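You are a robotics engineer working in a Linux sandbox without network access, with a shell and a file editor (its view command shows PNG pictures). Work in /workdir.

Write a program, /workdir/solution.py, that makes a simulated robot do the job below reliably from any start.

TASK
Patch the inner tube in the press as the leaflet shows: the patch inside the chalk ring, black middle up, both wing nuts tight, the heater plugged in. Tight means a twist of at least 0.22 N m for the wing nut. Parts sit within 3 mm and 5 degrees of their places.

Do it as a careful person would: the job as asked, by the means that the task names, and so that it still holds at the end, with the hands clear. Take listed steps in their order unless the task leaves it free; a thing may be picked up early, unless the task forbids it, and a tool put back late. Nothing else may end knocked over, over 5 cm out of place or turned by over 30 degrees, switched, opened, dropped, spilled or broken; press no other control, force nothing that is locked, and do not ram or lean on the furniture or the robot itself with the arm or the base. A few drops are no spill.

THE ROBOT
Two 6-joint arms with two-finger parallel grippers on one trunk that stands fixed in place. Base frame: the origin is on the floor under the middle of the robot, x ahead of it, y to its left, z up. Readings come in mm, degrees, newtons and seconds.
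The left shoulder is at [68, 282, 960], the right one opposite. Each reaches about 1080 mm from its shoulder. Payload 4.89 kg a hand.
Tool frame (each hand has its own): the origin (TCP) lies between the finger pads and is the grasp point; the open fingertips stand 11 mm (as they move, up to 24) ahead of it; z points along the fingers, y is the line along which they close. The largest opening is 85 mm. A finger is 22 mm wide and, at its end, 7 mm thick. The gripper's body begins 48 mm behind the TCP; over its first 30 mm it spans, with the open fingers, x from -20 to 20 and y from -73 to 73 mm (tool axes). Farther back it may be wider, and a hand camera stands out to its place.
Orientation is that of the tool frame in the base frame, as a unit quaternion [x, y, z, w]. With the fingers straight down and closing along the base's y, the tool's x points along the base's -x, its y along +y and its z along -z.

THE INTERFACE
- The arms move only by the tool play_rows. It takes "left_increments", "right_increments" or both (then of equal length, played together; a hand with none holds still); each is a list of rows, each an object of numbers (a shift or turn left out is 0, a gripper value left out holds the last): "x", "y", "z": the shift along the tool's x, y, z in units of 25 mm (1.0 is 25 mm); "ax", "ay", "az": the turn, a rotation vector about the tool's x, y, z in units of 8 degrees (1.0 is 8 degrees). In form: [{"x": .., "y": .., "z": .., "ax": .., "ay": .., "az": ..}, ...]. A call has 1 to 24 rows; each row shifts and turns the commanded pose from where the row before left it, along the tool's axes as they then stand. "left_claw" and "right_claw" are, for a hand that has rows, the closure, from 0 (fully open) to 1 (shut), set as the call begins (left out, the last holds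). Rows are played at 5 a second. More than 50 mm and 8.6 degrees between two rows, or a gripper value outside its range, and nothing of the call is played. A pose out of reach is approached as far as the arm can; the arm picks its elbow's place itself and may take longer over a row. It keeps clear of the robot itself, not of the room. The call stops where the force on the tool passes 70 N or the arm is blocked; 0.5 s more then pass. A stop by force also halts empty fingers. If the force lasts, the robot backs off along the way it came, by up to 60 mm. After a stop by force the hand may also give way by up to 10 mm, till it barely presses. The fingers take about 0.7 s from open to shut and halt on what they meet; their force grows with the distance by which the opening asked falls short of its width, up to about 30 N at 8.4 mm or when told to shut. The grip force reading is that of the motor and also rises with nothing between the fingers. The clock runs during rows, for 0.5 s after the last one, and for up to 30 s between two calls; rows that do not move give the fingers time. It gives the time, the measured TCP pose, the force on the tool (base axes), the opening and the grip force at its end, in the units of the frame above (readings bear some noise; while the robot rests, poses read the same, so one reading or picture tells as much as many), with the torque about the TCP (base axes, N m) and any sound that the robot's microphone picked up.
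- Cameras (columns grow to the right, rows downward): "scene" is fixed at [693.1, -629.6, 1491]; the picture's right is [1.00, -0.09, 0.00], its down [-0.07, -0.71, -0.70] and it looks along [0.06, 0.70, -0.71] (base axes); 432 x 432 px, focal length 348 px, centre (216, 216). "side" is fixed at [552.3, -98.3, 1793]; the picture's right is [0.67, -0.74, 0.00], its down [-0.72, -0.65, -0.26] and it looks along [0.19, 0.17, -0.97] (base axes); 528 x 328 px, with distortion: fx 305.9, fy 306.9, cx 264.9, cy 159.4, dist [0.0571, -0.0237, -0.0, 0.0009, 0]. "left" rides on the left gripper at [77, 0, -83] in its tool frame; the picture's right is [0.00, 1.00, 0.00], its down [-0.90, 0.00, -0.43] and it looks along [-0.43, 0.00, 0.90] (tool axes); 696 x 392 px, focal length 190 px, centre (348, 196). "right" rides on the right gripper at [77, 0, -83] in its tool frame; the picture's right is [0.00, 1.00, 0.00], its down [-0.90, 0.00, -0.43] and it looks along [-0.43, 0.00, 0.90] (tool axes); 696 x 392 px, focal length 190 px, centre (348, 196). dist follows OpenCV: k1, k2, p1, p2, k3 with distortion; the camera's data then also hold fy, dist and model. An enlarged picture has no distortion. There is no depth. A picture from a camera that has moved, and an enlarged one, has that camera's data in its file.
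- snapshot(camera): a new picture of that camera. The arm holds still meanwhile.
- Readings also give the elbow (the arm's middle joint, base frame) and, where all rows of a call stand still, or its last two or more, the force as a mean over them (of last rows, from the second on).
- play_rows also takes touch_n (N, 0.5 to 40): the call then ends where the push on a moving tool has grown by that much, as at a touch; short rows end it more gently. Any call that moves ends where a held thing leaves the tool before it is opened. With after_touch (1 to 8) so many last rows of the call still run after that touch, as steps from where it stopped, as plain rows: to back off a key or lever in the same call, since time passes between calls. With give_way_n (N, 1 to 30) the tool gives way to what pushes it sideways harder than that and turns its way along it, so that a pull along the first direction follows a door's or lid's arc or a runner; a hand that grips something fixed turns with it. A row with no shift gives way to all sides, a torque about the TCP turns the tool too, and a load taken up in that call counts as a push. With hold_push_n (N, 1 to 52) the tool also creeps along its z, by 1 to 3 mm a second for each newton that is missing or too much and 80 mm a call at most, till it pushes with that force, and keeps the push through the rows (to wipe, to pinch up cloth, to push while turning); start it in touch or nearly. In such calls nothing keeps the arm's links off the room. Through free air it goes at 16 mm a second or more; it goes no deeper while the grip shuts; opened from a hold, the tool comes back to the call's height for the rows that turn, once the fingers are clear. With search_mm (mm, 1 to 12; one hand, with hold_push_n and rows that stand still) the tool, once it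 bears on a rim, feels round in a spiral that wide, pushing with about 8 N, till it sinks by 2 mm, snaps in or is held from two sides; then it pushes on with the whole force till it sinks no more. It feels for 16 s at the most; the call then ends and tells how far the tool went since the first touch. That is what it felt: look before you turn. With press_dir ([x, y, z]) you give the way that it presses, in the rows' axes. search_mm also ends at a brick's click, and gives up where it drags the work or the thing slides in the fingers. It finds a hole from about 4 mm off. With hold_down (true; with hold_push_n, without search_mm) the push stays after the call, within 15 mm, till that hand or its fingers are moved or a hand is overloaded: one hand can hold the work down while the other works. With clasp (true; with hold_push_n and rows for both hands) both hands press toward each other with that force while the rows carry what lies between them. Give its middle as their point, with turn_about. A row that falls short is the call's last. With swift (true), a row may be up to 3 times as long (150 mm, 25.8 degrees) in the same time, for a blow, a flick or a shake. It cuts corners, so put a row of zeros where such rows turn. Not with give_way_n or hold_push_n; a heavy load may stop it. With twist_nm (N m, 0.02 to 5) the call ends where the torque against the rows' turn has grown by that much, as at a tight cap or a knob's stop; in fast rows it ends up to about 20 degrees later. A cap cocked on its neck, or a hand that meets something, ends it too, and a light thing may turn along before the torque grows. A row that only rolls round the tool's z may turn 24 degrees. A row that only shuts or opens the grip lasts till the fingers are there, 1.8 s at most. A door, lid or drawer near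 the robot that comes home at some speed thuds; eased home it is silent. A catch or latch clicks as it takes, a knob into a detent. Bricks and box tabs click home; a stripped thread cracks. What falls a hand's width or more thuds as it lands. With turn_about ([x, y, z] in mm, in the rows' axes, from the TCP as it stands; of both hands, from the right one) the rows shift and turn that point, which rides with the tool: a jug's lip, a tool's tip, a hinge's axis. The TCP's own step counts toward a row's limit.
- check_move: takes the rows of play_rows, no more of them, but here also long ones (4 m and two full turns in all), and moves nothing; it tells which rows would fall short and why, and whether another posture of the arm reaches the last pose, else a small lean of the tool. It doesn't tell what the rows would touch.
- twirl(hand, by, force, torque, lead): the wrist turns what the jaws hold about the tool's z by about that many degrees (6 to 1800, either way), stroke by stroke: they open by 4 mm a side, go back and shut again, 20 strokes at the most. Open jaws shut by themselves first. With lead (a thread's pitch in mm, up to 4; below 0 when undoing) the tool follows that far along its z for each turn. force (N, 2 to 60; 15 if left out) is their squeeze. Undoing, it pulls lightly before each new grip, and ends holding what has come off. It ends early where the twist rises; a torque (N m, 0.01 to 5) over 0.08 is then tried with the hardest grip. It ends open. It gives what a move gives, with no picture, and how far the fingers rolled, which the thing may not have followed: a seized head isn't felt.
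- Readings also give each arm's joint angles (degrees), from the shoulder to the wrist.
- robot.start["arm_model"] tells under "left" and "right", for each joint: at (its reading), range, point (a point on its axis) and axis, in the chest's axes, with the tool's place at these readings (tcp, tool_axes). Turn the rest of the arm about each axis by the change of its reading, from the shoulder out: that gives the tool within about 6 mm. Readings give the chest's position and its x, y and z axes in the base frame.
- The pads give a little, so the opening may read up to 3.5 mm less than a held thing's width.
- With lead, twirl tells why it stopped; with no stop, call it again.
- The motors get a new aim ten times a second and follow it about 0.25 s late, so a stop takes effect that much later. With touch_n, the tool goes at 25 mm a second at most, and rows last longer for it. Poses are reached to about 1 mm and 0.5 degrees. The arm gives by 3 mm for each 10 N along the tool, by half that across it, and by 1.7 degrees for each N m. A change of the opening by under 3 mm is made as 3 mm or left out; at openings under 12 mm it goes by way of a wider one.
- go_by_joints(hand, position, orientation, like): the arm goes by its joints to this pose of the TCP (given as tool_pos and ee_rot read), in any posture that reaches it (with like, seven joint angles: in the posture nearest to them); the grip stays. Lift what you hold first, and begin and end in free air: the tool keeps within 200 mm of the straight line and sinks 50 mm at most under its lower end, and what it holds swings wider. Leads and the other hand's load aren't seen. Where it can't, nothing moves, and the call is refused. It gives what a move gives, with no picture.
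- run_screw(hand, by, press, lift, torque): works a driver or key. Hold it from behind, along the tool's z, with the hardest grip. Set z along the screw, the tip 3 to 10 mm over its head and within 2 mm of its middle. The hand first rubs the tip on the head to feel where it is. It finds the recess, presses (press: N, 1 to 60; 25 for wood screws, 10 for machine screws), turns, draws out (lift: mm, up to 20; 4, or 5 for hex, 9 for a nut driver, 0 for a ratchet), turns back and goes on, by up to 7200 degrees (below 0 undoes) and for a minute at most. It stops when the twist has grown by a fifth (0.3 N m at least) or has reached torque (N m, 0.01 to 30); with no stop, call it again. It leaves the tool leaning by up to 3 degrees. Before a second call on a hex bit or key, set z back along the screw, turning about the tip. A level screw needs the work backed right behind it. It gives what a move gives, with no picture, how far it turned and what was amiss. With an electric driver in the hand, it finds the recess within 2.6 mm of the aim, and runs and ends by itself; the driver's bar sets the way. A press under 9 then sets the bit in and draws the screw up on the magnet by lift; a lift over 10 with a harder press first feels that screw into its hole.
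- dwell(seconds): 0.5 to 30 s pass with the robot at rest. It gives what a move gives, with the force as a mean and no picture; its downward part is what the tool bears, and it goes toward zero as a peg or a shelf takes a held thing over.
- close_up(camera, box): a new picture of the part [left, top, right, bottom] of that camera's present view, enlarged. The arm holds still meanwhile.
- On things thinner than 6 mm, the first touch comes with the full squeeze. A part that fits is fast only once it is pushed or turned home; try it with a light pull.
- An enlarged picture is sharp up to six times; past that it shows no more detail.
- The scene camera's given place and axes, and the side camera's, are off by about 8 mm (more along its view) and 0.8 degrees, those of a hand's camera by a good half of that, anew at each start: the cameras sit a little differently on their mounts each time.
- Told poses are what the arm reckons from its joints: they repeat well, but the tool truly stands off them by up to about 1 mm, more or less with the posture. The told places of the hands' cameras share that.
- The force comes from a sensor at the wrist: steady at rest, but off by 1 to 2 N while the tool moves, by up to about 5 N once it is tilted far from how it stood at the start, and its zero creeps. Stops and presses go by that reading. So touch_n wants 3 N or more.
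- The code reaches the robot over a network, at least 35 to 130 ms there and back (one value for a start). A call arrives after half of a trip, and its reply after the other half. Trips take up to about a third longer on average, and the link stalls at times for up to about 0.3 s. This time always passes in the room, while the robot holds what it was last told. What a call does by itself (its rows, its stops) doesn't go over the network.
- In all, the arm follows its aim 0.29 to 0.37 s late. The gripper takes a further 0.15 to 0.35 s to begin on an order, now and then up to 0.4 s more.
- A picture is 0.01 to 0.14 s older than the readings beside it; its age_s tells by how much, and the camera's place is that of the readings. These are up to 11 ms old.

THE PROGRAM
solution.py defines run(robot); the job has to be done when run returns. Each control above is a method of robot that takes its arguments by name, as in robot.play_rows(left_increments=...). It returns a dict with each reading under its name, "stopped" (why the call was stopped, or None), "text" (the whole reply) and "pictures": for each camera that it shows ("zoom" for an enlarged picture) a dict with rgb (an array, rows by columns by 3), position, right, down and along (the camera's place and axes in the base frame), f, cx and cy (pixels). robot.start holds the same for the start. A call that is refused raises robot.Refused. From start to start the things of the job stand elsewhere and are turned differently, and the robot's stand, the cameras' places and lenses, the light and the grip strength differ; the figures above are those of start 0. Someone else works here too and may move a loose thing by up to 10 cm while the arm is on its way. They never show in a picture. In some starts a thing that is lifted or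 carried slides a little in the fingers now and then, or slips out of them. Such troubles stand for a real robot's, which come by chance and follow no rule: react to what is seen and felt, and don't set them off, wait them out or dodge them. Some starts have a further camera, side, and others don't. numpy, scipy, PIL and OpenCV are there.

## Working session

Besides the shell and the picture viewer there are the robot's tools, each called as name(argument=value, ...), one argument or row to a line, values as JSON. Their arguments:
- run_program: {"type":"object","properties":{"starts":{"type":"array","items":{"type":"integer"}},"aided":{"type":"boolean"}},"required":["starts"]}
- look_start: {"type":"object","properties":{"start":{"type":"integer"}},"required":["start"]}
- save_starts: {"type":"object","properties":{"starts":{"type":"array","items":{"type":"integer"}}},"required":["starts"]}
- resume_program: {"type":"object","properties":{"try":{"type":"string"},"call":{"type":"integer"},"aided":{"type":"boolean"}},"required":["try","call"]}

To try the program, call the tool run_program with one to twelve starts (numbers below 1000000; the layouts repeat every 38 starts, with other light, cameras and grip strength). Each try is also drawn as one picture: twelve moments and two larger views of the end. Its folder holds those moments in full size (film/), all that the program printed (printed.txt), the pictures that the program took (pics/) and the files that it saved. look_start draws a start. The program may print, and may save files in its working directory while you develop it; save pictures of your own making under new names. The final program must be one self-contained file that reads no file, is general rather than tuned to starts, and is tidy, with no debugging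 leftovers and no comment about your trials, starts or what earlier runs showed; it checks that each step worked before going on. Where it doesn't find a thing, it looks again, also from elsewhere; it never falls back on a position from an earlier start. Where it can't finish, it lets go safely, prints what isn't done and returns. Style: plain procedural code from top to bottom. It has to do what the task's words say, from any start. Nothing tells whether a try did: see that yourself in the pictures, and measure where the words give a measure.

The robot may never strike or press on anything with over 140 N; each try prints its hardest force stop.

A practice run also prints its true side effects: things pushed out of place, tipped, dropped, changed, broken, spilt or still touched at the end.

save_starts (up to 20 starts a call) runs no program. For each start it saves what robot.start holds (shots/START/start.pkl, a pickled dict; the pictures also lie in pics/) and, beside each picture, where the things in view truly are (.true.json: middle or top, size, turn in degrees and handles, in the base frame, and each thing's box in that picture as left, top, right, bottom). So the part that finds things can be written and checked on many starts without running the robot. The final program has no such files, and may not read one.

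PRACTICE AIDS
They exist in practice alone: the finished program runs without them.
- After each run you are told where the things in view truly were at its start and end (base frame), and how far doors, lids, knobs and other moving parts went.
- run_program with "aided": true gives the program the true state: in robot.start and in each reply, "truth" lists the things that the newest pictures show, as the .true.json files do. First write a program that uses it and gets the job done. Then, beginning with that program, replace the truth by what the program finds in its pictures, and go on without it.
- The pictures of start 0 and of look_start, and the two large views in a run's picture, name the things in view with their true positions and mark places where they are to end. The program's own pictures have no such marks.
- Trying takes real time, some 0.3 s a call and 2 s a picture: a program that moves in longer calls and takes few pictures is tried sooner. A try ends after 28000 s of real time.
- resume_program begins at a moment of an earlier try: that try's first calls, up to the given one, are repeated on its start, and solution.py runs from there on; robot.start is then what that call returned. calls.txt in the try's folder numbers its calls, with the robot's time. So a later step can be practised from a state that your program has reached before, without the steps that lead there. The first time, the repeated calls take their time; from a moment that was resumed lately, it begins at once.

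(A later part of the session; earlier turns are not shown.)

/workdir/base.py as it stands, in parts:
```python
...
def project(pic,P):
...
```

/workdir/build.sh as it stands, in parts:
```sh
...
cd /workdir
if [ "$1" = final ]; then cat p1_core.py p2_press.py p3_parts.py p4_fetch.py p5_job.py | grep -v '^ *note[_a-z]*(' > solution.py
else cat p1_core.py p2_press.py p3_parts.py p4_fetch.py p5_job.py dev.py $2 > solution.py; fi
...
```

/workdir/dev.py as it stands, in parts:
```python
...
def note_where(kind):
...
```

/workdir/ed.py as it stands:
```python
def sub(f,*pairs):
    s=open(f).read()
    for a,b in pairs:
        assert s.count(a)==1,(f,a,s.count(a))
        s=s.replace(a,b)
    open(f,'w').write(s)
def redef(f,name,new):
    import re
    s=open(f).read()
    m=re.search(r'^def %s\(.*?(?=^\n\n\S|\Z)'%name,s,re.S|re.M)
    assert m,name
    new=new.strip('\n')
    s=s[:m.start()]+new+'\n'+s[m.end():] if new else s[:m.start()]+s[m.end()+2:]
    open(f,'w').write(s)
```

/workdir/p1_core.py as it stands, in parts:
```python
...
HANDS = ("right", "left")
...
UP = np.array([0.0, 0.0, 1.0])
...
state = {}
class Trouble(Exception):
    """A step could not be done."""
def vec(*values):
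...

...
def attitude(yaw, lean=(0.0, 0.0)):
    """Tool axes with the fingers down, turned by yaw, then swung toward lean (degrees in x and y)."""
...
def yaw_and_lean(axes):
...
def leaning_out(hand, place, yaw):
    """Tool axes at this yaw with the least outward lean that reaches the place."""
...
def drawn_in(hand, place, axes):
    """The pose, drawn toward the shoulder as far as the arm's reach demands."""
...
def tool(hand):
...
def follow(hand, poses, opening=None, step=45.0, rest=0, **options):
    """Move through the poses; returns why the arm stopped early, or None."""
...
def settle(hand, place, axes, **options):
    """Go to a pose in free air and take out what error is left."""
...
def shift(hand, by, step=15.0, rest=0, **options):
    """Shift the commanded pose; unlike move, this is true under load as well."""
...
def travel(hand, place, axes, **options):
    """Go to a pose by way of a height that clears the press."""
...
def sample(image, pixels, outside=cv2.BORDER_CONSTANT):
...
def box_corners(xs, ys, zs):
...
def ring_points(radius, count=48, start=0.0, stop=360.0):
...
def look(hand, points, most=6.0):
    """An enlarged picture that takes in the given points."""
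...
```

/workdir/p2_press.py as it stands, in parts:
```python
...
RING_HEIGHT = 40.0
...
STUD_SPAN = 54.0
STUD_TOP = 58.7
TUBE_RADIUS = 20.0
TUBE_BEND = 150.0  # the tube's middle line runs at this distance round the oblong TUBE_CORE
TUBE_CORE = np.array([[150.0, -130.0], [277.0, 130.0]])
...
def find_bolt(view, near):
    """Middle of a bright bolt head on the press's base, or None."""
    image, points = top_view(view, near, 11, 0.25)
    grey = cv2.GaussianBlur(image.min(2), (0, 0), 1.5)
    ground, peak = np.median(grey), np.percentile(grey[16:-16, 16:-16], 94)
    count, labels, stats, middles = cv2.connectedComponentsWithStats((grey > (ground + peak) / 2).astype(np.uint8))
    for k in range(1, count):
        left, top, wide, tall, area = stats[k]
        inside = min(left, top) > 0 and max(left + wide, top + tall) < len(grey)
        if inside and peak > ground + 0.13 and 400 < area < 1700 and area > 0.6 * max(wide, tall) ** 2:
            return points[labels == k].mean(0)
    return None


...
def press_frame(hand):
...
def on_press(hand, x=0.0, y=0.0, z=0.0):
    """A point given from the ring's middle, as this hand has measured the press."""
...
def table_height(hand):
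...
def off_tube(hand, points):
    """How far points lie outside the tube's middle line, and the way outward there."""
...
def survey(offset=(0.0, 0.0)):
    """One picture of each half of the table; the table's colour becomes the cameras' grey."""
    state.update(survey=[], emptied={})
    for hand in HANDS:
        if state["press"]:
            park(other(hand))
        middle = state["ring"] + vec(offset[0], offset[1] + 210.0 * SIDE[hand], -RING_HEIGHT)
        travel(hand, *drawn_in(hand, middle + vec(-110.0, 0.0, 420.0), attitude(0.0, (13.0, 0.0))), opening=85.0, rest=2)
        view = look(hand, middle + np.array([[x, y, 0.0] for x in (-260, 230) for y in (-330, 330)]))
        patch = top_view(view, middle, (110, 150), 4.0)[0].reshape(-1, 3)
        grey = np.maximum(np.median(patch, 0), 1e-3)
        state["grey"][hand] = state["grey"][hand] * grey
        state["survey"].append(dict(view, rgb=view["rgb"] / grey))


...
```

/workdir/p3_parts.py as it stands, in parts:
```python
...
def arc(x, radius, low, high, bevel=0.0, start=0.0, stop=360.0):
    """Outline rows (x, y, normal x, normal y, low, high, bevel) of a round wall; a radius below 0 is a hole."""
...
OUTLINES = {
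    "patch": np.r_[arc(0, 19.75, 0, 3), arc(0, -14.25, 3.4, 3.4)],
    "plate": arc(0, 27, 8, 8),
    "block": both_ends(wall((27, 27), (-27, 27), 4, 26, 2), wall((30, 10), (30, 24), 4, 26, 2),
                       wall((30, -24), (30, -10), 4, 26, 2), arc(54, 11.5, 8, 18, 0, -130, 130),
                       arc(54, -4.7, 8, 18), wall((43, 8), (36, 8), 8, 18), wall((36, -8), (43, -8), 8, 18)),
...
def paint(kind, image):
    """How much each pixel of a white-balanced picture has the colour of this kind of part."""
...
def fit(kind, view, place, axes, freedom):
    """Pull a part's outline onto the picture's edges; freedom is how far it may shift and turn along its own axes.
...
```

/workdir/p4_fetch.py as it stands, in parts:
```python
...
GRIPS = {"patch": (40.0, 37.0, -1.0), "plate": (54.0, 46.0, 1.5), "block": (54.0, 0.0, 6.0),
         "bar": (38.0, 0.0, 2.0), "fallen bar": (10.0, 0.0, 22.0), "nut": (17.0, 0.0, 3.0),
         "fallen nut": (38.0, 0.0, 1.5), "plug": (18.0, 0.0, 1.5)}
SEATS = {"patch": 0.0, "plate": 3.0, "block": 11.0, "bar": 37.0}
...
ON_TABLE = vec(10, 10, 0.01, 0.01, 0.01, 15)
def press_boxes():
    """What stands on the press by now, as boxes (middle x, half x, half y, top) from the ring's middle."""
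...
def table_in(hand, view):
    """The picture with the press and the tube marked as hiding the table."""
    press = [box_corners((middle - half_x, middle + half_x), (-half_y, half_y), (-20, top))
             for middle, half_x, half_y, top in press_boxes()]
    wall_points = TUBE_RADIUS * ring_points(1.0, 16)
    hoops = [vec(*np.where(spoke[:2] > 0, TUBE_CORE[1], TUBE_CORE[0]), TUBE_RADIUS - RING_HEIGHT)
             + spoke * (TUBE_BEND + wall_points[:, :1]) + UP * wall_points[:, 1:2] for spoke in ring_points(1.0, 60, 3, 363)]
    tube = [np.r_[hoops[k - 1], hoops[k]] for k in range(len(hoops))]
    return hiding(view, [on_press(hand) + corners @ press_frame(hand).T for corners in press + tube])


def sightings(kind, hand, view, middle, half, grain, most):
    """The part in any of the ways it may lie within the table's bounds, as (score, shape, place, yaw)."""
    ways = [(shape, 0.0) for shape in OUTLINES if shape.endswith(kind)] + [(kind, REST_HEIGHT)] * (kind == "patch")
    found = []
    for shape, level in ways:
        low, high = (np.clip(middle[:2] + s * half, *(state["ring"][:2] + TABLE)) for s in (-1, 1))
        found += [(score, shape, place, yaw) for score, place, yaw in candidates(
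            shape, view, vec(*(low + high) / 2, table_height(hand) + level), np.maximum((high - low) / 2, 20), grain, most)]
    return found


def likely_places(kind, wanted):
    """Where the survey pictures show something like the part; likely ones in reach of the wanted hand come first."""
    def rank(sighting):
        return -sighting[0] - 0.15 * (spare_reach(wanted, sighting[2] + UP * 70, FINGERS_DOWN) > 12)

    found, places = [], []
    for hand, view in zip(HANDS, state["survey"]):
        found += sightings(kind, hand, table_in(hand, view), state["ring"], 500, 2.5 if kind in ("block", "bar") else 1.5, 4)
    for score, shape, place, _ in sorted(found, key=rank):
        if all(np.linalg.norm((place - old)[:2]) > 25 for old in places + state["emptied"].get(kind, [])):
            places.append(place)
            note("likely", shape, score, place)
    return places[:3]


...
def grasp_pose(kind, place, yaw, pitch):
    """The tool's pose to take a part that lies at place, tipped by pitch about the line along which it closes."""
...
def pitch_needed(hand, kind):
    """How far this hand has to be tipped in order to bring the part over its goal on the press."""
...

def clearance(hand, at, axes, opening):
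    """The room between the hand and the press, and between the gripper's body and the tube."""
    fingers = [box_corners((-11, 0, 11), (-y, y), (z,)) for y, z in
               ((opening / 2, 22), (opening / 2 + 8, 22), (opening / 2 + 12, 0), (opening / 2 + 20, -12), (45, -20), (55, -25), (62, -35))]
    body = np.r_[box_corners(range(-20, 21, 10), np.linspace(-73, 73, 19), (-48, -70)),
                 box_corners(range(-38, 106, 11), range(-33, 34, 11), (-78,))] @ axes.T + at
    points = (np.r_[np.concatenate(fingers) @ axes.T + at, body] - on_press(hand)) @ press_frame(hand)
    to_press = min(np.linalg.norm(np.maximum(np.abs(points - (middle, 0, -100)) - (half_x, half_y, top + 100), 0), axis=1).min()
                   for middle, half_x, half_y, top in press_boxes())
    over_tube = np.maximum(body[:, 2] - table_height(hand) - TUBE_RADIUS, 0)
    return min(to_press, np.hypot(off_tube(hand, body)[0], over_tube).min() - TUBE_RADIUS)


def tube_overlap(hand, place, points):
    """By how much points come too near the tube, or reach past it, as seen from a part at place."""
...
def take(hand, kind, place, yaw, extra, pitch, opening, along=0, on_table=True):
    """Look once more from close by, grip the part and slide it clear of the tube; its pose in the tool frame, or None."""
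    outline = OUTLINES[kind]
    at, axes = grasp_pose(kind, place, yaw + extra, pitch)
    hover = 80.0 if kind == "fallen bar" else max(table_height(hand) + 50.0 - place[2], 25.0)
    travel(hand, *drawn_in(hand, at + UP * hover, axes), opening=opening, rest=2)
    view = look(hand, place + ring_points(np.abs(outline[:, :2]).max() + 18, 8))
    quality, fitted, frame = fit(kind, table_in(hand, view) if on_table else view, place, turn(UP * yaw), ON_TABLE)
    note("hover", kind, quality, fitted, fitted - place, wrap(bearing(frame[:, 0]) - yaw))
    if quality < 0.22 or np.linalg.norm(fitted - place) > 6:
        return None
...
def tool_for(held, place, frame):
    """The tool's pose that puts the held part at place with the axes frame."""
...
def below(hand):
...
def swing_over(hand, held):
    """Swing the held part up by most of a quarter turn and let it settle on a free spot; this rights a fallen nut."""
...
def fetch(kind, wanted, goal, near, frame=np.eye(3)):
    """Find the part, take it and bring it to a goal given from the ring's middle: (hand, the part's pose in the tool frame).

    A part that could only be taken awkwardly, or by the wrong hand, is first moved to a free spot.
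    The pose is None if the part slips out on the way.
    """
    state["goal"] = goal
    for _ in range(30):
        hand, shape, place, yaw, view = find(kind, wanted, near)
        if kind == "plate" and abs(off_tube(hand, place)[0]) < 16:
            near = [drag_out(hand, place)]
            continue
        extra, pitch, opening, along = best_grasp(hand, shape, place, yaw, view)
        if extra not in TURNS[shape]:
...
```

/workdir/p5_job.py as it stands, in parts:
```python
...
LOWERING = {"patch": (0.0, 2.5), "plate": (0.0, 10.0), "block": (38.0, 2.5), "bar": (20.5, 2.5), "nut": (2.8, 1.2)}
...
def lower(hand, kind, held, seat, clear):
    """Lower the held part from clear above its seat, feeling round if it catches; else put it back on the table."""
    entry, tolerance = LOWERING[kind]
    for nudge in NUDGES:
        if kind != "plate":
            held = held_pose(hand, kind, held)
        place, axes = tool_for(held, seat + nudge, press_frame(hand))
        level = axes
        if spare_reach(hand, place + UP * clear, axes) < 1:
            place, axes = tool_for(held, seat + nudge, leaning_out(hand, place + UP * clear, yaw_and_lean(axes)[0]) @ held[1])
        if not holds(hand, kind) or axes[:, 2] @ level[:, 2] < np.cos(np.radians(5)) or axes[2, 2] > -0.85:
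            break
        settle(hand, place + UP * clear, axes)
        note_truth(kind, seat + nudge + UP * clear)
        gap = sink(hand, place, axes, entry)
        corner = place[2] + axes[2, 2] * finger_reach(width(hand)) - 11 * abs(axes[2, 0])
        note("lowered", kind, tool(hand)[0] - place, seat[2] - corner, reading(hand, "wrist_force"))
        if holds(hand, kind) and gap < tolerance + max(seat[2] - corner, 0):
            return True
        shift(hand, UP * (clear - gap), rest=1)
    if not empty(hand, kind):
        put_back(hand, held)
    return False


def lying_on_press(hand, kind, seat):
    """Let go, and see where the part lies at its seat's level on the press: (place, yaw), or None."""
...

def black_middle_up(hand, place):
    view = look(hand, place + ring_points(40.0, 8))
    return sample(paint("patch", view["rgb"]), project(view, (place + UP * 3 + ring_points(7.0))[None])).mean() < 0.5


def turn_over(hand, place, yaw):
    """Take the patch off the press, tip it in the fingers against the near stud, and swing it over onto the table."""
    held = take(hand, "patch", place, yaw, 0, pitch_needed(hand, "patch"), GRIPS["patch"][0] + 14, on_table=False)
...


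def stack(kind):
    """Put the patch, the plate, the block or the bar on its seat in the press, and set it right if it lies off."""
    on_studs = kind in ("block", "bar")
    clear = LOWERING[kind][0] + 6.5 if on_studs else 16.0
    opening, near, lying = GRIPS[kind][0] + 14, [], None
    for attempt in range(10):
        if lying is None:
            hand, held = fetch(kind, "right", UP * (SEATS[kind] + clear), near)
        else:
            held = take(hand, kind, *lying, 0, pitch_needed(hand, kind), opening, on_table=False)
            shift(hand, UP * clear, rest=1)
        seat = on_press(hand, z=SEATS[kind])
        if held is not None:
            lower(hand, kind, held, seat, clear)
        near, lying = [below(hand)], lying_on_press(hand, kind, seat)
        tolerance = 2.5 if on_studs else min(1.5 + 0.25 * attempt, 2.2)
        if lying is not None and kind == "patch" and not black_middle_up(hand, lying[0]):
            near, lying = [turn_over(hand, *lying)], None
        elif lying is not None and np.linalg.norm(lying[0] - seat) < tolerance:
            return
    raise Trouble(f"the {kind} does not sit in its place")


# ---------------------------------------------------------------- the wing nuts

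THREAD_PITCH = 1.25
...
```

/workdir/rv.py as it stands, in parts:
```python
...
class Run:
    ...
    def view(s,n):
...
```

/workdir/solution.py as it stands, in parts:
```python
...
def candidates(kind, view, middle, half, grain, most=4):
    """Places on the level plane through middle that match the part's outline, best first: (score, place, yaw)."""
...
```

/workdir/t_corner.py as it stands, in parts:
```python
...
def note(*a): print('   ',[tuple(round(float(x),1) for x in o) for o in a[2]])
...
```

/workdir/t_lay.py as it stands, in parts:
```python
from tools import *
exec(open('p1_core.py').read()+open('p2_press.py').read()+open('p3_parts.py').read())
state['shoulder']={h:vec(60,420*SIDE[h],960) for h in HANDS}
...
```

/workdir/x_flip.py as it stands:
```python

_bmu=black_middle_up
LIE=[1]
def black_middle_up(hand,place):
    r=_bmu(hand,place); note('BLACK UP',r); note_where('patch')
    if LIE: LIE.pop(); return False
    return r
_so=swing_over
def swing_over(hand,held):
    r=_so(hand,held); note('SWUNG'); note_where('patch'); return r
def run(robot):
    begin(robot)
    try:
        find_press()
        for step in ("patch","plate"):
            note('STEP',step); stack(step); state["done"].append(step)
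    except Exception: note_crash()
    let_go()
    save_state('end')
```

```bash
cd /workdir && sed -n '/left the tool/,$p' runs/061_start26/log.txt | grep -v "likely" | cut -c1-150 | head -24; echo ...; sed -n '/BLACK UP False/,$p' runs/061_start33/log.txt | grep -v likely | cut -c1-150 | head -12; echo ...; sed -n '/BLACK UP True/,$p' runs/061_start3/log.txt | cut -c1-150 | head -16
```

```text
151 #97 stopped stopped in row 11 (right hand): the held thing left the tool; the commanded pose is now th [764.9 -90.6 816.8] [-0.40 0.10 0.00]
157 #101 placed patch (0.00 0.00) [0.00 0.00 0.00]
157 #102   stack  
165 #106 inspect right ((0.35 patch [712.5 -88.1 740.0] -0.71) (0.29 patch [708.4 -89.0 760.0] -2.22))
171 #108 inspect right ((0.34 patch [713.5 -90.6 740.0] -5.86) (0.32 patch [707.8 -86.1 760.0] -9.25))
174 #110 inspect right ((0.06 patch [884.8 -245.4 760.0] -0.02) (0.06 patch [919.1 -252.1 760.0] -0.01))
177 #112 inspect right ((0.36 patch [706.9 -85.4 760.0] -11.74) (0.36 patch [714.5 -90.5 740.0] -7.51))
192 #120 inspect right ((0.49 patch [708.6 -88.7 760.0] 13.09) (0.23 patch [715.0 -88.4 740.0] 4.58))
192 #120 grasp patch ((0.47 330 0 54.00 0) (0.52 315 0 54.00 0) (0.80 135 0 54.00 0))
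195 #122 hover patch 0.22 [707.6 -87.6 760.0] [-1.06 1.04 -0.00] -0.09
198 #124 inspect right ((0.49 patch [708.6 -88.6 760.0] 12.42) (0.30 patch [716.0 -88.7 740.0] 6.06))
198 #124 grasp patch ((0.47 330 0 54.00 0) (0.52 315 0 54.00 0) (0.79 135 0 54.00 0))
201 #126 hover patch 0.23 [707.3 -87.7 760.0] [-1.24 0.82 0.00] 0.10
207 #131 reached [0.17 -0.56 -0.11] [-0.00 0.00 0.00] [0.10 -0.10 0.00]
208 #132 gripped patch 37.30 [0.00] [0.17 -0.46 -0.11] [0.10 0.00 -0.10]
214 #136 inspect right ((0.49 patch [707.5 -89.1 760.0] 12.84) (0.21 patch [714.0 -89.1 740.0] -6.14))
214 #136 grasp patch ((0.52 315 0 54.00 0) (0.80 135 0 54.00 0) (0.86 300 0 54.00 0))
217 #138 hover patch 0.24 [706.0 -87.1 760.0] [-1.58 1.94 0.00] 0.21
224 #143 reached [0.04 -0.36 0.29] [-0.00 0.00 0.00] [-0.10 0.10 -0.10]
225 #144 gripped patch 37.30 [0.10] [0.04 -0.46 0.39] [-0.20 0.10 0.10]
231 #148 inspect right ((0.49 patch [707.1 -89.4 760.0] 11.99) (0.33 patch [714.3 -89.7 740.0] 4.18))
231 #148 grasp patch ((0.93 300 0 47.00 0) (0.95 300 0 54.00 0) (1.10 120 0 47.00 0))
234 #150 hover patch 0.26 [706.0 -86.5 760.0] [-1.07 2.93 0.00] -0.61
238 #152 reached [-0.60 -0.21 0.09] [-0.00 0.00 0.00] [-0.40 -0.10 0.10]
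...
152 #103 BLACK UP False
152 #105   where patch (((0 0 1) 180))
154 #107 hover patch 0.00 [839.2 -14.7 780.2] [-0.19 0.08 0.00] 13.87
162 #111 inspect right ((0.05 patch [949.4 -156.8 740.2] 0.00) (0.05 patch [935.9 -146.3 760.2] 0.00))
167 #113 inspect right ((0.01 patch [675.7 99.8 740.2] 0.00) (0.01 patch [672.7 99.8 760.2] 0.00))
169 #115 inspect right ((0.00 patch [686.2 90.8 740.2] 0.00) (0.00 patch [701.2 92.3 740.2] 0.00))
176 #118 inspect left ((0.08 patch [845.7 342.8 759.8] 0.00) (0.08 patch [853.2 341.3 739.8] 0.00))
193 #127 inspect right ((0.03 patch [917.7 -153.7 740.2] 0.00) (0.03 patch [949.2 -149.2 740.2] 0.00))
200 #130 inspect left ((0.11 patch [847.5 340.1 759.8] 0.21) (0.08 patch [853.2 341.3 739.8] 0.00))
202 #132 inspect left ((0.07 patch [847.2 345.8 759.8] 0.00) (0.06 patch [854.7 380.3 739.8] 0.00))
208 #136 inspect left ((0.11 patch [850.4 320.9 759.8] -0.64) (0.10 patch [818.8 303.8 739.8] 1.51))
222 #141 inspect right ((0.05 patch [949.5 -157.9 740.2] 0.00) (0.04 patch [906.0 -157.9 760.2] 0.00))
...
90 #57 BLACK UP True
90 #59   where patch (((1 0 1) 0))
93 #61 hover patch 1.00 [841.2 -116.3 780.6] [0.08 0.06 0.00] 5.09
99 #66 reached [0.09 0.16 -0.37] [0.00 -0.00 -0.00] [-0.10 0.10 0.70]
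100 #67 gripped patch 40.10 [7.3] [0.19 0.06 0.73] [-1.30 -1.10 3.2]
109 #75   where patch (((-37 -1 42) 50))
121 #78 stopped touch [685.7 -236.3 767.3] [-1.90 2.50 -2.00]
124 #80 SWUNG
124 #82   where patch ()
124 #82 likely patch 0.10 [692.1 15.1 740.6]
124 #82 likely patch 0.10 [918.6 -244.4 740.6]
124 #82 likely patch 0.10 [714.6 -29.9 760.6]
124 #82 likely patch 0.15 [800.1 202.6 760.6]
124 #82 likely patch 0.12 [836.1 189.1 740.6]
131 #85 inspect right ((0.51 patch [686.1 -232.4 740.6] -2.09) (0.43 patch [679.8 -231.2 760.6] 17.98))
131 #85 grasp patch ((0.38 15 0 54.00 0) (0.39 0 0 54.00 0) (0.44 345 0 54.00 0))
```

```bash
cd /workdir && sed -n '/^131 #85 grasp/,$p' runs/061_start3/log.txt | grep -v likely | cut -c1-150 | head -10; python3 rv.py 061_26 106 122 061_33 101 107 061_3 85 87 2>&1 | tail -1
```

```text
131 #85 grasp patch ((0.38 15 0 54.00 0) (0.39 0 0 54.00 0) (0.44 345 0 54.00 0))
133 #87 hover patch 0.58 [685.7 -232.4 740.6] [-0.43 -0.04 -0.00] 5.25
138 #89 reached [0.70 -0.07 -0.97] [-0.00 0.00 0.00] [0.00 0.10 0.40]
139 #90 gripped patch 40.10 [7.3] [0.60 -0.17 1.03] [-0.70 0.50 4.4]
142 #92 held patch 0.58 40.10 [-0.88 0.20 1.33] [0.06 -0.63 -0.01]
146 #97   truth patch [0.31 0.94 -1.07] yaw -141.00 tilt 179
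150 #99 stopped touch [842.2 -116.3 803.0] [0.50 -0.20 1.90]
150 #99 lowered patch [-0.16 -0.19 1.45] 1.47 [0.50 -0.20 1.90]
154 #102 placed patch (0.00 0.39) [0.56 -0.63 0.00]
154 #103   stack  
```

View /workdir/m1.png

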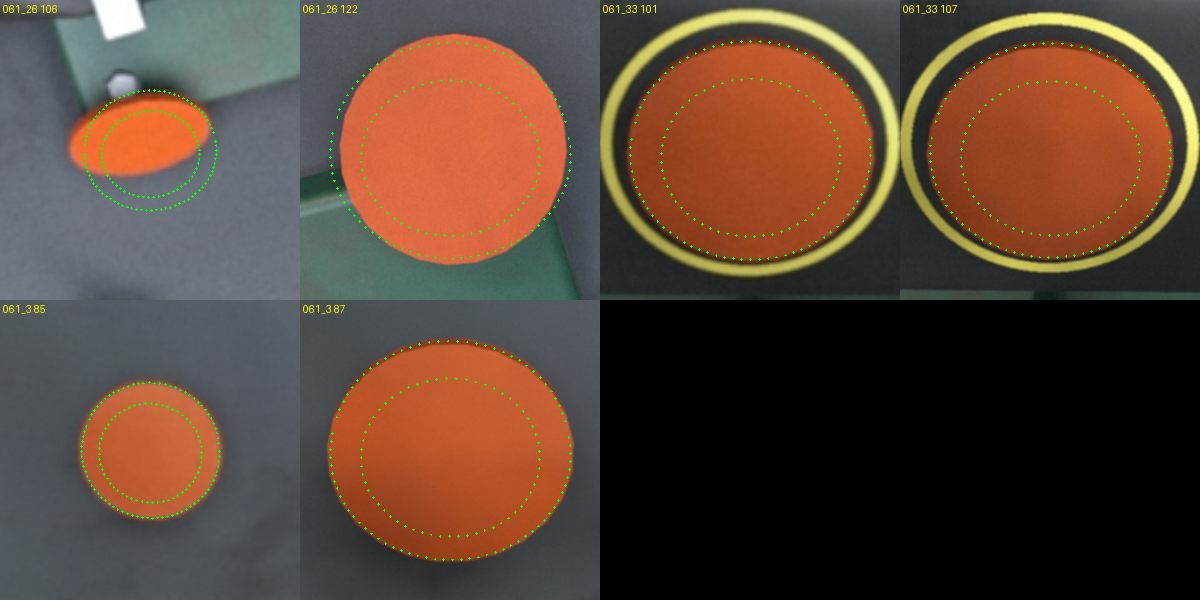

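```bash
cd /workdir && cat > t_rad.py <<'E'
from rv import *
import rv
data=[]
for d in sorted(glob.glob('runs/061_*'))+sorted(glob.glob('runs/058_*')):
    R=Run(d[5:])
    best={}
    for f in R.fits:
        if f['kind']=='patch' and f['freedom'][0]==10 and (f['n'] not in best or f['result'][0]>=best[f['n']]['result'][0]): best[f['n']]=f
    for n,f in list(best.items())[:14]:
        v=R.view(n); p=f['result'][1]; P=paint('patch',v['rgb'])
        rim=sample(P,project(v,(p+UP*3+ring_points(17.0))[None])); mid=sample(P,project(v,(p+UP*3+ring_points(7.0))[None])).mean()
        if (rim>0.3).mean()>0.95 and '26' not in d: data.append((mid,v,f))
print(len(data),sorted(round(float(m),2) for m,_,_ in data if 0.02<m<0.9))
for r,lo,hi in ((19.75,0,3),(19.9,0,3),(20.0,0,3),(20.1,0,3),(20.2,0,3),(20.0,0,3.4)):
    rv.OUTLINES['patch']=np.r_[arc(0,r,lo,hi),arc(0,-14.25,3.4,3.4)]
    q=np.array([(m>0.3,fit('patch',v,f['result'][1],f['result'][2],ON_TABLE)[0]) for m,v,f in data])
    print(r,hi,'up',np.percentile(q[q[:,0]==0,1],[0,5,25,50]).round(2),'down',np.percentile(q[q[:,0]==1,1],[0,5,25,50]).round(2))
E
python3 t_rad.py
```

```text
108 [0.61, 0.7, 0.8, 0.8, 0.81, 0.81, 0.81, 0.82, 0.84, 0.84, 0.85, 0.85, 0.86, 0.86, 0.86, 0.86, 0.87, 0.87, 0.88, 0.88, 0.89, 0.89, 0.89]
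19.75 3 up [0.95 1.   1.   1.  ] down [0.   0.1  0.58 0.58]
19.9 3 up [1. 1. 1. 1.] down [0.   0.08 0.58 0.58]
20.0 3 up [1. 1. 1. 1.] down [0.58 0.58 0.58 0.58]
20.1 3 up [0.99 1.   1.   1.  ] down [0.59 0.59 0.59 0.59]
20.2 3 up [0.92 1.   1.   1.  ] down [0.58 0.59 0.59 0.59]
20.0 3.4 up [1. 1. 1. 1.] down [0.58 0.58 0.58 0.58]
```

```bash
cd /workdir && python3 - <<'E'
from ed import *
sub('p3_parts.py',("arc(0, 19.75, 0, 3)","arc(0, 20.1, 0, 3)"))
redef('p5_job.py','black_middle_up','''def black_middle_up(hand, place):
    view = look(hand, place + ring_points(40.0, 8))
    return sample(paint("patch", view["rgb"]), project(view, (place + UP * 3 + ring_points(7.0))[None])).mean() < 0.3
''')
redef('p5_job.py','turn_over','''def turn_over(hand, held):
    """Tip the held patch in the fingers against the near stud, then swing it over onto the table."""
    at, axes = grasp_pose("patch", on_press(hand, 18.0 - STUD_SPAN, 0.0, STUD_TOP + 6), state["press"][hand][1], 0.0)
    here, now = tool(hand)
    follow(hand, [drawn_in(hand, here + UP * 55, now), (at, axes)], step=15.0)
    settle(hand, at, axes)
    shift(hand, UP * -23, step=3.0, touch_n=10.0)
    note_where("patch")
    return swing_over(hand, held)
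''')
redef('p5_job.py','stack','''def stack(kind):
    """Put the patch, the plate, the block or the bar on its seat in the press, and set it right if it lies off."""
    on_studs = kind in ("block", "bar")
    clear = LOWERING[kind][0] + 6.5 if on_studs else 16.0
    opening, near, lying, upside_down = GRIPS[kind][0] + 14, [], None, False
    for attempt in range(10):
        if lying is None:
            hand, held = fetch(kind, "right", UP * (SEATS[kind] + clear), near)
        else:
            held = take(hand, kind, *lying, 0, pitch_needed(hand, kind), opening, on_table=False)
            shift(hand, UP * clear, rest=1)
            if held is not None and upside_down:
                near, lying = [turn_over(hand, held)], None
                continue
        seat = on_press(hand, z=SEATS[kind])
        if held is not None:
            lower(hand, kind, held, seat, clear)
        near, lying = [below(hand)], lying_on_press(hand, kind, seat)
        if lying is not None:
            upside_down = kind == "patch" and not black_middle_up(hand, lying[0])
            tolerance = 2.5 if on_studs else min(1.5 + 0.25 * attempt, 2.2)
            if np.linalg.norm(lying[0] - seat) < tolerance and not upside_down:
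                return
    raise Trouble(f"the {kind} does not sit in its place")
''')
E
grep -n "def free_spot" -A12 p4_fetch.py; grep "plate" runs/061_start9/log.txt | cut -c1-130 | tail -14
```

```text
356:def free_spot(hand, wanted):
357-    """A bare place on the table before the press that both these hands reach, with room on this hand's side."""
358-    def cost(spot):
359-        room = spot + np.array([[(x, SIDE[hand] * y, 0) for x in range(-55, 56, 5)] for y in range(-50, 150, 5)])
360-        return (sum(sample(clutter(view), project(view, room)).mean() for view in state["survey"])
361-                + sum(max(30 - spare_reach(h, spot + UP * 70, FINGERS_DOWN), 0) for h in (hand, wanted))
362-                + np.linalg.norm(spot - state["ring"]) / 20000)
363-
364-    return min((on_press(hand, -155, y, -RING_HEIGHT) for y in range(-300, 301, 20)), key=cost)
365-
366-
367-def set_down(hand, place, axes):
368-    """Bring the tool over a pose on the table, lower it till it touches, and let go."""
224 #161 gripped plate 51.60 [24.1] [-0.52 -0.65 3.7] [-0.60 -2.50 7.7]
230 #166 placed plate (0.26 0.16) [-1.67 1.22 -0.00]
230 #167 likely plate 0.34 [692.1 -126.0 740.3]
230 #167 likely plate 0.34 [692.1 -2.96 740.3]
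230 #167 likely plate 0.26 [893.1 -237.0 740.3]
230 #167 likely plate 0.26 [788.1 -126.0 740.3]
232 #169 inspect right ((0.90 plate [636.7 -72.8 740.3] 9.55) (0.22 plate [693.9 -127.1 740.3] 0.22))
232 #169 grasp plate ((2.54 0 15 68.00 0) (2.59 345 15 68.00 0) (2.73 330 15 68.00 0))
235 #171 hover plate 0.82 [635.9 -73.2 740.3] [-0.78 -0.35 0.00] -0.01
244 #177 gripped plate 53.60 [28.5] [0.76 -0.01 0.09] [0.40 -0.10 0.90]
251 #183   truth plate [1.12 -1.26 -0.29] yaw -13.00 tilt 0
255 #185 lowered plate [0.12 -0.46 -0.20] -1.52 [0.50 0.30 1.30]
258 #188 placed plate (0.90 0.90) [0.02 -0.51 -0.00]
258 #189   stack  patch(0,0,1) t0 plate(1,0,7) t0
```

```bash
cd /workdir && python3 - <<'E'
from ed import *
s=open('p1_core.py').read()
open('p1_core.py','w').write('''"""Patch the inner tube: patch, mould plate, heater block, clamp bar, two wing nuts, heater plug.

Lengths are in millimetres, angles in degrees, forces in newtons and twists in newton metres.
"""
'''+s)
sub('p2_press.py',
('''        travel(hand, *drawn_in(hand, middle + vec(-110.0, 0.0, 420.0), attitude(0.0, (13.0, 0.0))), opening=85.0, rest=2)
''','''        lookout = drawn_in(hand, middle + vec(-110.0, 0.0, 420.0), attitude(0.0, (13.0, 0.0)))
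        travel(hand, *lookout, opening=85.0, rest=2)
'''),
("count, labels, stats, middles = cv2","count, labels, stats, _ = cv2"))
sub('p4_fetch.py',
('''    hoops = [vec(*np.where(spoke[:2] > 0, TUBE_CORE[1], TUBE_CORE[0]), TUBE_RADIUS - RING_HEIGHT)
             + spoke * (TUBE_BEND + wall_points[:, :1]) + UP * wall_points[:, 1:2] for spoke in ring_points(1.0, 60, 3, 363)]
''','''    hoops = [vec(*np.where(spoke[:2] > 0, TUBE_CORE[1], TUBE_CORE[0]), TUBE_RADIUS - RING_HEIGHT)
             + spoke * (TUBE_BEND + wall_points[:, :1]) + UP * wall_points[:, 1:2]
             for spoke in ring_points(1.0, 60, 3, 363)]
'''),
('''        found += [(score, shape, place, yaw) for score, place, yaw in candidates(
            shape, view, vec(*(low + high) / 2, table_height(hand) + level), np.maximum((high - low) / 2, 20), grain, most)]
''','''        area = vec(*(low + high) / 2, table_height(hand) + level), np.maximum((high - low) / 2, 20)
        found += [(score, shape, place, yaw) for score, place, yaw in candidates(shape, view, *area, grain, most)]
'''),
('''    found, places = [], []
    for hand, view in zip(HANDS, state["survey"]):
        found += sightings(kind, hand, table_in(hand, view), state["ring"], 500, 2.5 if kind in ("block", "bar") else 1.5, 4)
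    for score, shape, place, _ in sorted(found, key=rank):
''','''    found, places, grain = [], [], 2.5 if kind in ("block", "bar") else 1.5
    for hand, view in zip(HANDS, state["survey"]):
        found += sightings(kind, hand, table_in(hand, view), state["ring"], 500, grain, 4)
    for _, _, place, _ in sorted(found, key=rank):
'''),
('note("likely", shape, score, place)','note("likely", kind, place)'),
('''    """Look once more from close by, grip the part and slide it clear of the tube; its pose in the tool frame, or None."""
''','''    """Look again from close by, grip the part and slide it clear of the tube: its pose in the tool frame, or None."""
'''),
('''    """Find the part, take it and bring it to a goal given from the ring's middle: (hand, the part's pose in the tool frame).

    A part that could only be taken awkwardly, or by the wrong hand, is first moved to a free spot.
    The pose is None if the part slips out on the way.
''','''    """Find the part, take it and bring it to a goal given from the ring's middle.

    A part that could only be taken awkwardly, or by the wrong hand, is first moved to a better place.
    Returns the hand, and the part's pose in the tool frame or None if it slips out on the way.
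'''))
redef('p4_fetch.py','clearance','''def clearance(hand, at, axes, opening):
    """The room between the hand and the press, and between the gripper's body and the tube."""
    profile = [(opening / 2 + y, z) for y, z in ((0, 22), (8, 22), (12, 0), (20, -12))]
    profile += [(45, -20), (55, -25), (62, -35)]
    fingers = np.concatenate([box_corners((-11, 0, 11), (-y, y), (z,)) for y, z in profile]) @ axes.T + at
    body = np.r_[box_corners(range(-20, 21, 10), np.linspace(-73, 73, 19), (-48, -70)),
                 box_corners(range(-38, 106, 11), range(-33, 34, 11), (-78,))] @ axes.T + at
    points = (np.r_[fingers, body] - on_press(hand)) @ press_frame(hand)
    outside = [np.maximum(np.abs(points - (middle, 0, -100)) - (half_x, half_y, top + 100), 0)
               for middle, half_x, half_y, top in press_boxes()]
    over_tube = np.maximum(body[:, 2] - table_height(hand) - TUBE_RADIUS, 0)
    to_tube = np.hypot(off_tube(hand, body)[0], over_tube).min() - TUBE_RADIUS
    return min(np.linalg.norm(outside, axis=-1).min(), to_tube)
''')
sub('p5_job.py',
('''            place, axes = tool_for(held, seat + nudge, leaning_out(hand, place + UP * clear, yaw_and_lean(axes)[0]) @ held[1])
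''','''            axes = leaning_out(hand, place + UP * clear, yaw_and_lean(axes)[0])
            place, axes = tool_for(held, seat + nudge, axes @ held[1])
'''))
E
./build.sh final && awk 'length>120 {print NR": "length": "$0}' solution.py; python3 t_corner.py | head -5; ./build.sh dev x_flip.py
```

```text
1413 solution.py
real
    [(5.9, 270.0, 0.0, 53.0, 0.0), (6.2, 270.0, 0.0, 46.0, 0.0), (6.8, 285.0, 0.0, 52.0, 0.0)]
-93 31 46    [(4.8, -45.0, 15.0, 42.4, 0.0), (5.2, -45.0, 15.0, 35.4, 0.0), (5.3, 135.0, -15.0, 42.4, 0.0)]
-79 -101 -168    [(4.3, 225.0, 0.0, 42.4, 0.0), (5.5, 225.0, 0.0, 35.4, 0.0), (5.6, 210.0, 0.0, 25.3, 0.0)]
-95 -108 151    [(0.5, 180.0, 0.0, 31.0, 0.0), (0.7, 195.0, 0.0, 31.0, 0.0), (0.8, 165.0, 0.0, 31.0, 0.0)]
1529 solution.py
```

run_program(
  starts=[3,33,26,1,16],
  aided=true,
)

```text
start 3: the program ran to its end; ended at 359 s after 228 calls; force stops 0; side effects: none; picture: runs/062_start3/film.png
truly, at the start (base frame, mm): rubber patch middle [722.0, 3.0, 761.0], turned -110.0 degrees; round mould plate middle [855.0, 58.0, 744.0], turned -97.0 degrees; heater block middle [796.0, 197.0, 762.0], turned 88.0 degrees; clamp bar middle [813.0, -342.0, 745.0], turned -108.0 degrees; wing nut middle [685.0, -134.0, 750.0], turned 133.0 degrees; wing nut middle [747.0, -84.0, 750.0], turned 46.0 degrees; heater plug middle [938.0, -246.0, 749.0], turned 84.0 degrees; blue lead middle [729.0, 411.0, 743.0]; patch rest middle [722.0, 3.0, 750.0], turned -110.0 degrees; blue plug middle [826.0, 388.0, 746.0], turned -90.0 degrees; blue plug middle [826.0, 434.0, 746.0], turned -90.0 degrees; orange lead middle [729.0, 509.0, 743.0]
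truly, at the end (base frame, mm): rubber patch middle [840.0, -114.0, 781.0], turned -138.0 degrees; round mould plate middle [842.0, -115.0, 787.0], turned -62.0 degrees; heater block middle [796.0, 197.0, 762.0], turned 88.0 degrees; clamp bar middle [813.0, -342.0, 745.0], turned -108.0 degrees; wing nut middle [685.0, -134.0, 750.0], turned 133.0 degrees; wing nut middle [747.0, -84.0, 750.0], turned 46.0 degrees; heater plug middle [938.0, -246.0, 749.0], turned 84.0 degrees; blue lead middle [729.0, 411.0, 743.0]; orange lead middle [729.0, 509.0, 743.0]

start 33: the program ran to its end; ended at 241 s after 168 calls; force stops 0; side effects: none; picture: runs/062_start33/film.png
truly, at the start (base frame, mm): rubber patch middle [680.0, 95.0, 761.0], turned -110.0 degrees; round mould plate middle [666.0, 286.0, 744.0], turned -178.0 degrees; heater block middle [840.0, 343.0, 762.0], turned -1.0 degrees; clamp bar middle [740.0, -321.0, 745.0], turned 160.0 degrees; wing nut middle [685.0, -89.0, 750.0], turned -141.0 degrees; wing nut middle [728.0, -192.0, 750.0], turned 84.0 degrees; heater plug middle [940.0, -154.0, 749.0], turned 87.0 degrees; blue lead middle [729.0, 511.0, 743.0]; patch rest middle [680.0, 95.0, 750.0], turned -110.0 degrees; blue plug middle [826.0, 488.0, 746.0], turned -90.0 degrees; blue plug middle [826.0, 534.0, 746.0], turned -90.0 degrees
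truly, at the end (base frame, mm): rubber patch middle [839.0, -16.0, 781.0], turned -170.0 degrees; round mould plate middle [841.0, -15.0, 787.0], turned -171.0 degrees; heater block middle [840.0, 343.0, 762.0], turned -1.0 degrees; clamp bar middle [740.0, -321.0, 745.0], turned 160.0 degrees; wing nut middle [685.0, -89.0, 750.0], turned -141.0 degrees; wing nut middle [728.0, -192.0, 750.0], turned 84.0 degrees; heater plug middle [940.0, -154.0, 749.0], turned 87.0 degrees; blue lead middle [729.0, 511.0, 743.0]; orange lead middle [729.0, 609.0, 743.0]

start 26: the program ran to its end; ended at 254 s after 176 calls; force stops 0; side effects: none; picture: runs/062_start26/film.png
truly, at the start (base frame, mm): rubber patch middle [700.0, 17.0, 761.0], turned -61.0 degrees; round mould plate middle [664.0, -264.0, 744.0], turned -61.0 degrees; heater block middle [775.0, 228.0, 762.0], turned 47.0 degrees; clamp bar middle [727.0, -338.0, 745.0], turned -91.0 degrees; wing nut middle [667.0, -398.0, 750.0], turned 121.0 degrees; wing nut middle [641.0, -63.0, 750.0], turned -136.0 degrees; heater plug middle [915.0, -247.0, 749.0], turned 83.0 degrees; patch rest middle [700.0, 17.0, 750.0], turned -61.0 degrees; blue lead middle [679.0, 361.0, 743.0]; blue plug middle [776.0, 338.0, 746.0], turned -90.0 degrees
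truly, at the end (base frame, mm): rubber patch middle [789.0, -165.0, 781.0], turned 166.0 degrees; round mould plate middle [791.0, -166.0, 787.0], turned -68.0 degrees; heater block middle [775.0, 228.0, 762.0], turned 47.0 degrees; clamp bar middle [727.0, -338.0, 745.0], turned -91.0 degrees; wing nut middle [667.0, -398.0, 750.0], turned 121.0 degrees; wing nut middle [641.0, -63.0, 750.0], turned -136.0 degrees; heater plug middle [915.0, -247.0, 749.0], turned 83.0 degrees; orange lead middle [679.0, 459.0, 743.0]; blue lead middle [679.0, 361.0, 743.0]; orange plug middle [776.0, 436.0, 746.0], turned -90.0 degrees; orange plug middle [776.0, 482.0, 746.0], turned -90.0 degrees

start 1: the program ran to its end; ended at 305 s after 216 calls; force stops 0; side effects: none; picture: runs/062_start1/film.png
truly, at the start (base frame, mm): rubber patch middle [604.0, 108.0, 761.0], turned -78.0 degrees; round mould plate middle [761.0, 135.0, 744.0], turned 122.0 degrees; heater block middle [722.0, 274.0, 762.0], turned -88.0 degrees; clamp bar middle [676.0, -339.0, 745.0], turned 102.0 degrees; wing nut middle [602.0, -29.0, 750.0], turned 21.0 degrees; wing nut middle [647.0, -210.0, 750.0], turned -19.0 degrees; heater plug middle [859.0, -194.0, 749.0], turned 95.0 degrees; blue lead middle [629.0, 461.0, 743.0]; blue plug middle [726.0, 438.0, 746.0], turned -90.0 degrees; blue plug middle [726.0, 484.0, 746.0], turned -90.0 degrees; patch rest middle [604.0, 108.0, 750.0], turned -78.0 degrees; orange lead middle [629.0, 559.0, 743.0]; orange plug middle [726.0, 536.0, 746.0], turned -90.0 degrees
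truly, at the end (base frame, mm): rubber patch middle [740.0, -65.0, 781.0], turned -136.0 degrees; round mould plate middle [740.0, -65.0, 787.0], turned 146.0 degrees; heater block middle [722.0, 274.0, 762.0], turned -88.0 degrees; clamp bar middle [676.0, -339.0, 745.0], turned 102.0 degrees; wing nut middle [602.0, -29.0, 750.0], turned 21.0 degrees; wing nut middle [647.0, -210.0, 750.0], turned -19.0 degrees; heater plug middle [859.0, -194.0, 749.0], turned 95.0 degrees; blue lead middle [629.0, 461.0, 743.0]; orange lead middle [629.0, 559.0, 743.0]; blue plug middle [726.0, 438.0, 746.0], turned -90.0 degrees; blue plug middle [726.0, 484.0, 746.0], turned -90.0 degrees; orange plug middle [726.0, 536.0, 746.0], turned -90.0 degrees; orange plug middle [726.0, 582.0, 746.0], turned -90.0 degrees

start 16: the program ran to its end; ended at 394 s after 249 calls; force stops 0; side effects: none; picture: runs/062_start16/film.png
truly, at the start (base frame, mm): rubber patch middle [584.0, 5.0, 761.0], turned -85.0 degrees; round mould plate middle [749.0, -279.0, 744.0], turned -30.0 degrees; heater block middle [630.0, 168.0, 762.0], turned -179.0 degrees; clamp bar middle [747.0, -410.0, 745.0], turned 138.0 degrees; wing nut middle [613.0, -118.0, 750.0], turned -83.0 degrees; wing nut middle [612.0, -357.0, 750.0], turned 147.0 degrees; heater plug middle [836.0, -266.0, 749.0], turned 92.0 degrees; patch rest middle [584.0, 5.0, 750.0], turned -85.0 degrees; heater lead middle [924.0, -256.0, 744.0]
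truly, at the end (base frame, mm): rubber patch middle [740.0, -115.0, 781.0], turned -110.0 degrees; round mould plate middle [741.0, -115.0, 787.0], turned -39.0 degrees; heater block middle [630.0, 168.0, 762.0], turned -179.0 degrees; clamp bar middle [747.0, -410.0, 745.0], turned 138.0 degrees; wing nut middle [613.0, -118.0, 750.0], turned -83.0 degrees; wing nut middle [612.0, -357.0, 750.0], turned 147.0 degrees; heater plug middle [836.0, -266.0, 749.0], turned 92.0 degrees; blue lead middle [629.0, 411.0, 743.0]; orange lead middle [629.0, 509.0, 743.0]; blue plug middle [726.0, 434.0, 746.0], turned -90.0 degrees; orange plug middle [726.0, 486.0, 746.0], turned -90.0 degrees; blue plug middle [726.0, 388.0, 746.0], turned -90.0 degrees; orange plug middle [726.0, 532.0, 746.0], turned -90.0 degrees; purple plug middle [726.0, 584.0, 746.0], turned -90.0 degrees
```

```bash
cd /workdir && ./build.sh dev && wc -l solution.py && grep -n "x_flip\|flip" solution.py | head; cat build.sh; ls
```

```text
1510 solution.py
1510 solution.py
#!/bin/bash
# build.sh dev [extra.py] | final
cd /workdir
if [ "$1" = final ]; then cat p1_core.py p2_press.py p3_parts.py p4_fetch.py p5_job.py | grep -v '^ *note[_a-z]*(' > solution.py
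else cat p1_core.py p2_press.py p3_parts.py p4_fetch.py p5_job.py dev.py $2 > solution.py; fi
python3 -m py_compile solution.py && python3 -m pyflakes solution.py 2>/dev/null | head; wc -l solution.py
__pycache__
_e.py
_exp.py
ba0.py
base.py
build.sh
chk.py
dev.py
e1.py
e2.py
e3.py
e4.py
e5.py
e6.py
e7.py
ed.py
exp.py
lg.sh
m1.png
m2.png
m3.png
mkexp.sh
montage.py
old
p1_core.py
p2_press.py
p3_parts.py
p4_fetch.py
p5_job.py
pics
runs
rv.py
shots
solution.py
start0
t_all.py
t_cal.py
t_cal2.py
t_cal3.py
t_corner.py
t_corner2.py
t_dim.py
t_fb.py
t_fit.py
t_fit2.py
t_grasp.py
t_held.py
t_hid.py
t_hid2.py
t_hid3.py
t_lay.py
t_map.py
t_patch.py
t_plate.py
t_plate2.py
t_rad.py
t_sv.py
t_sv2.py
t_tube.py
tools.py
x_corner.py
x_drop.py
x_drop2.py
x_drop3.py
x_flip.py
```

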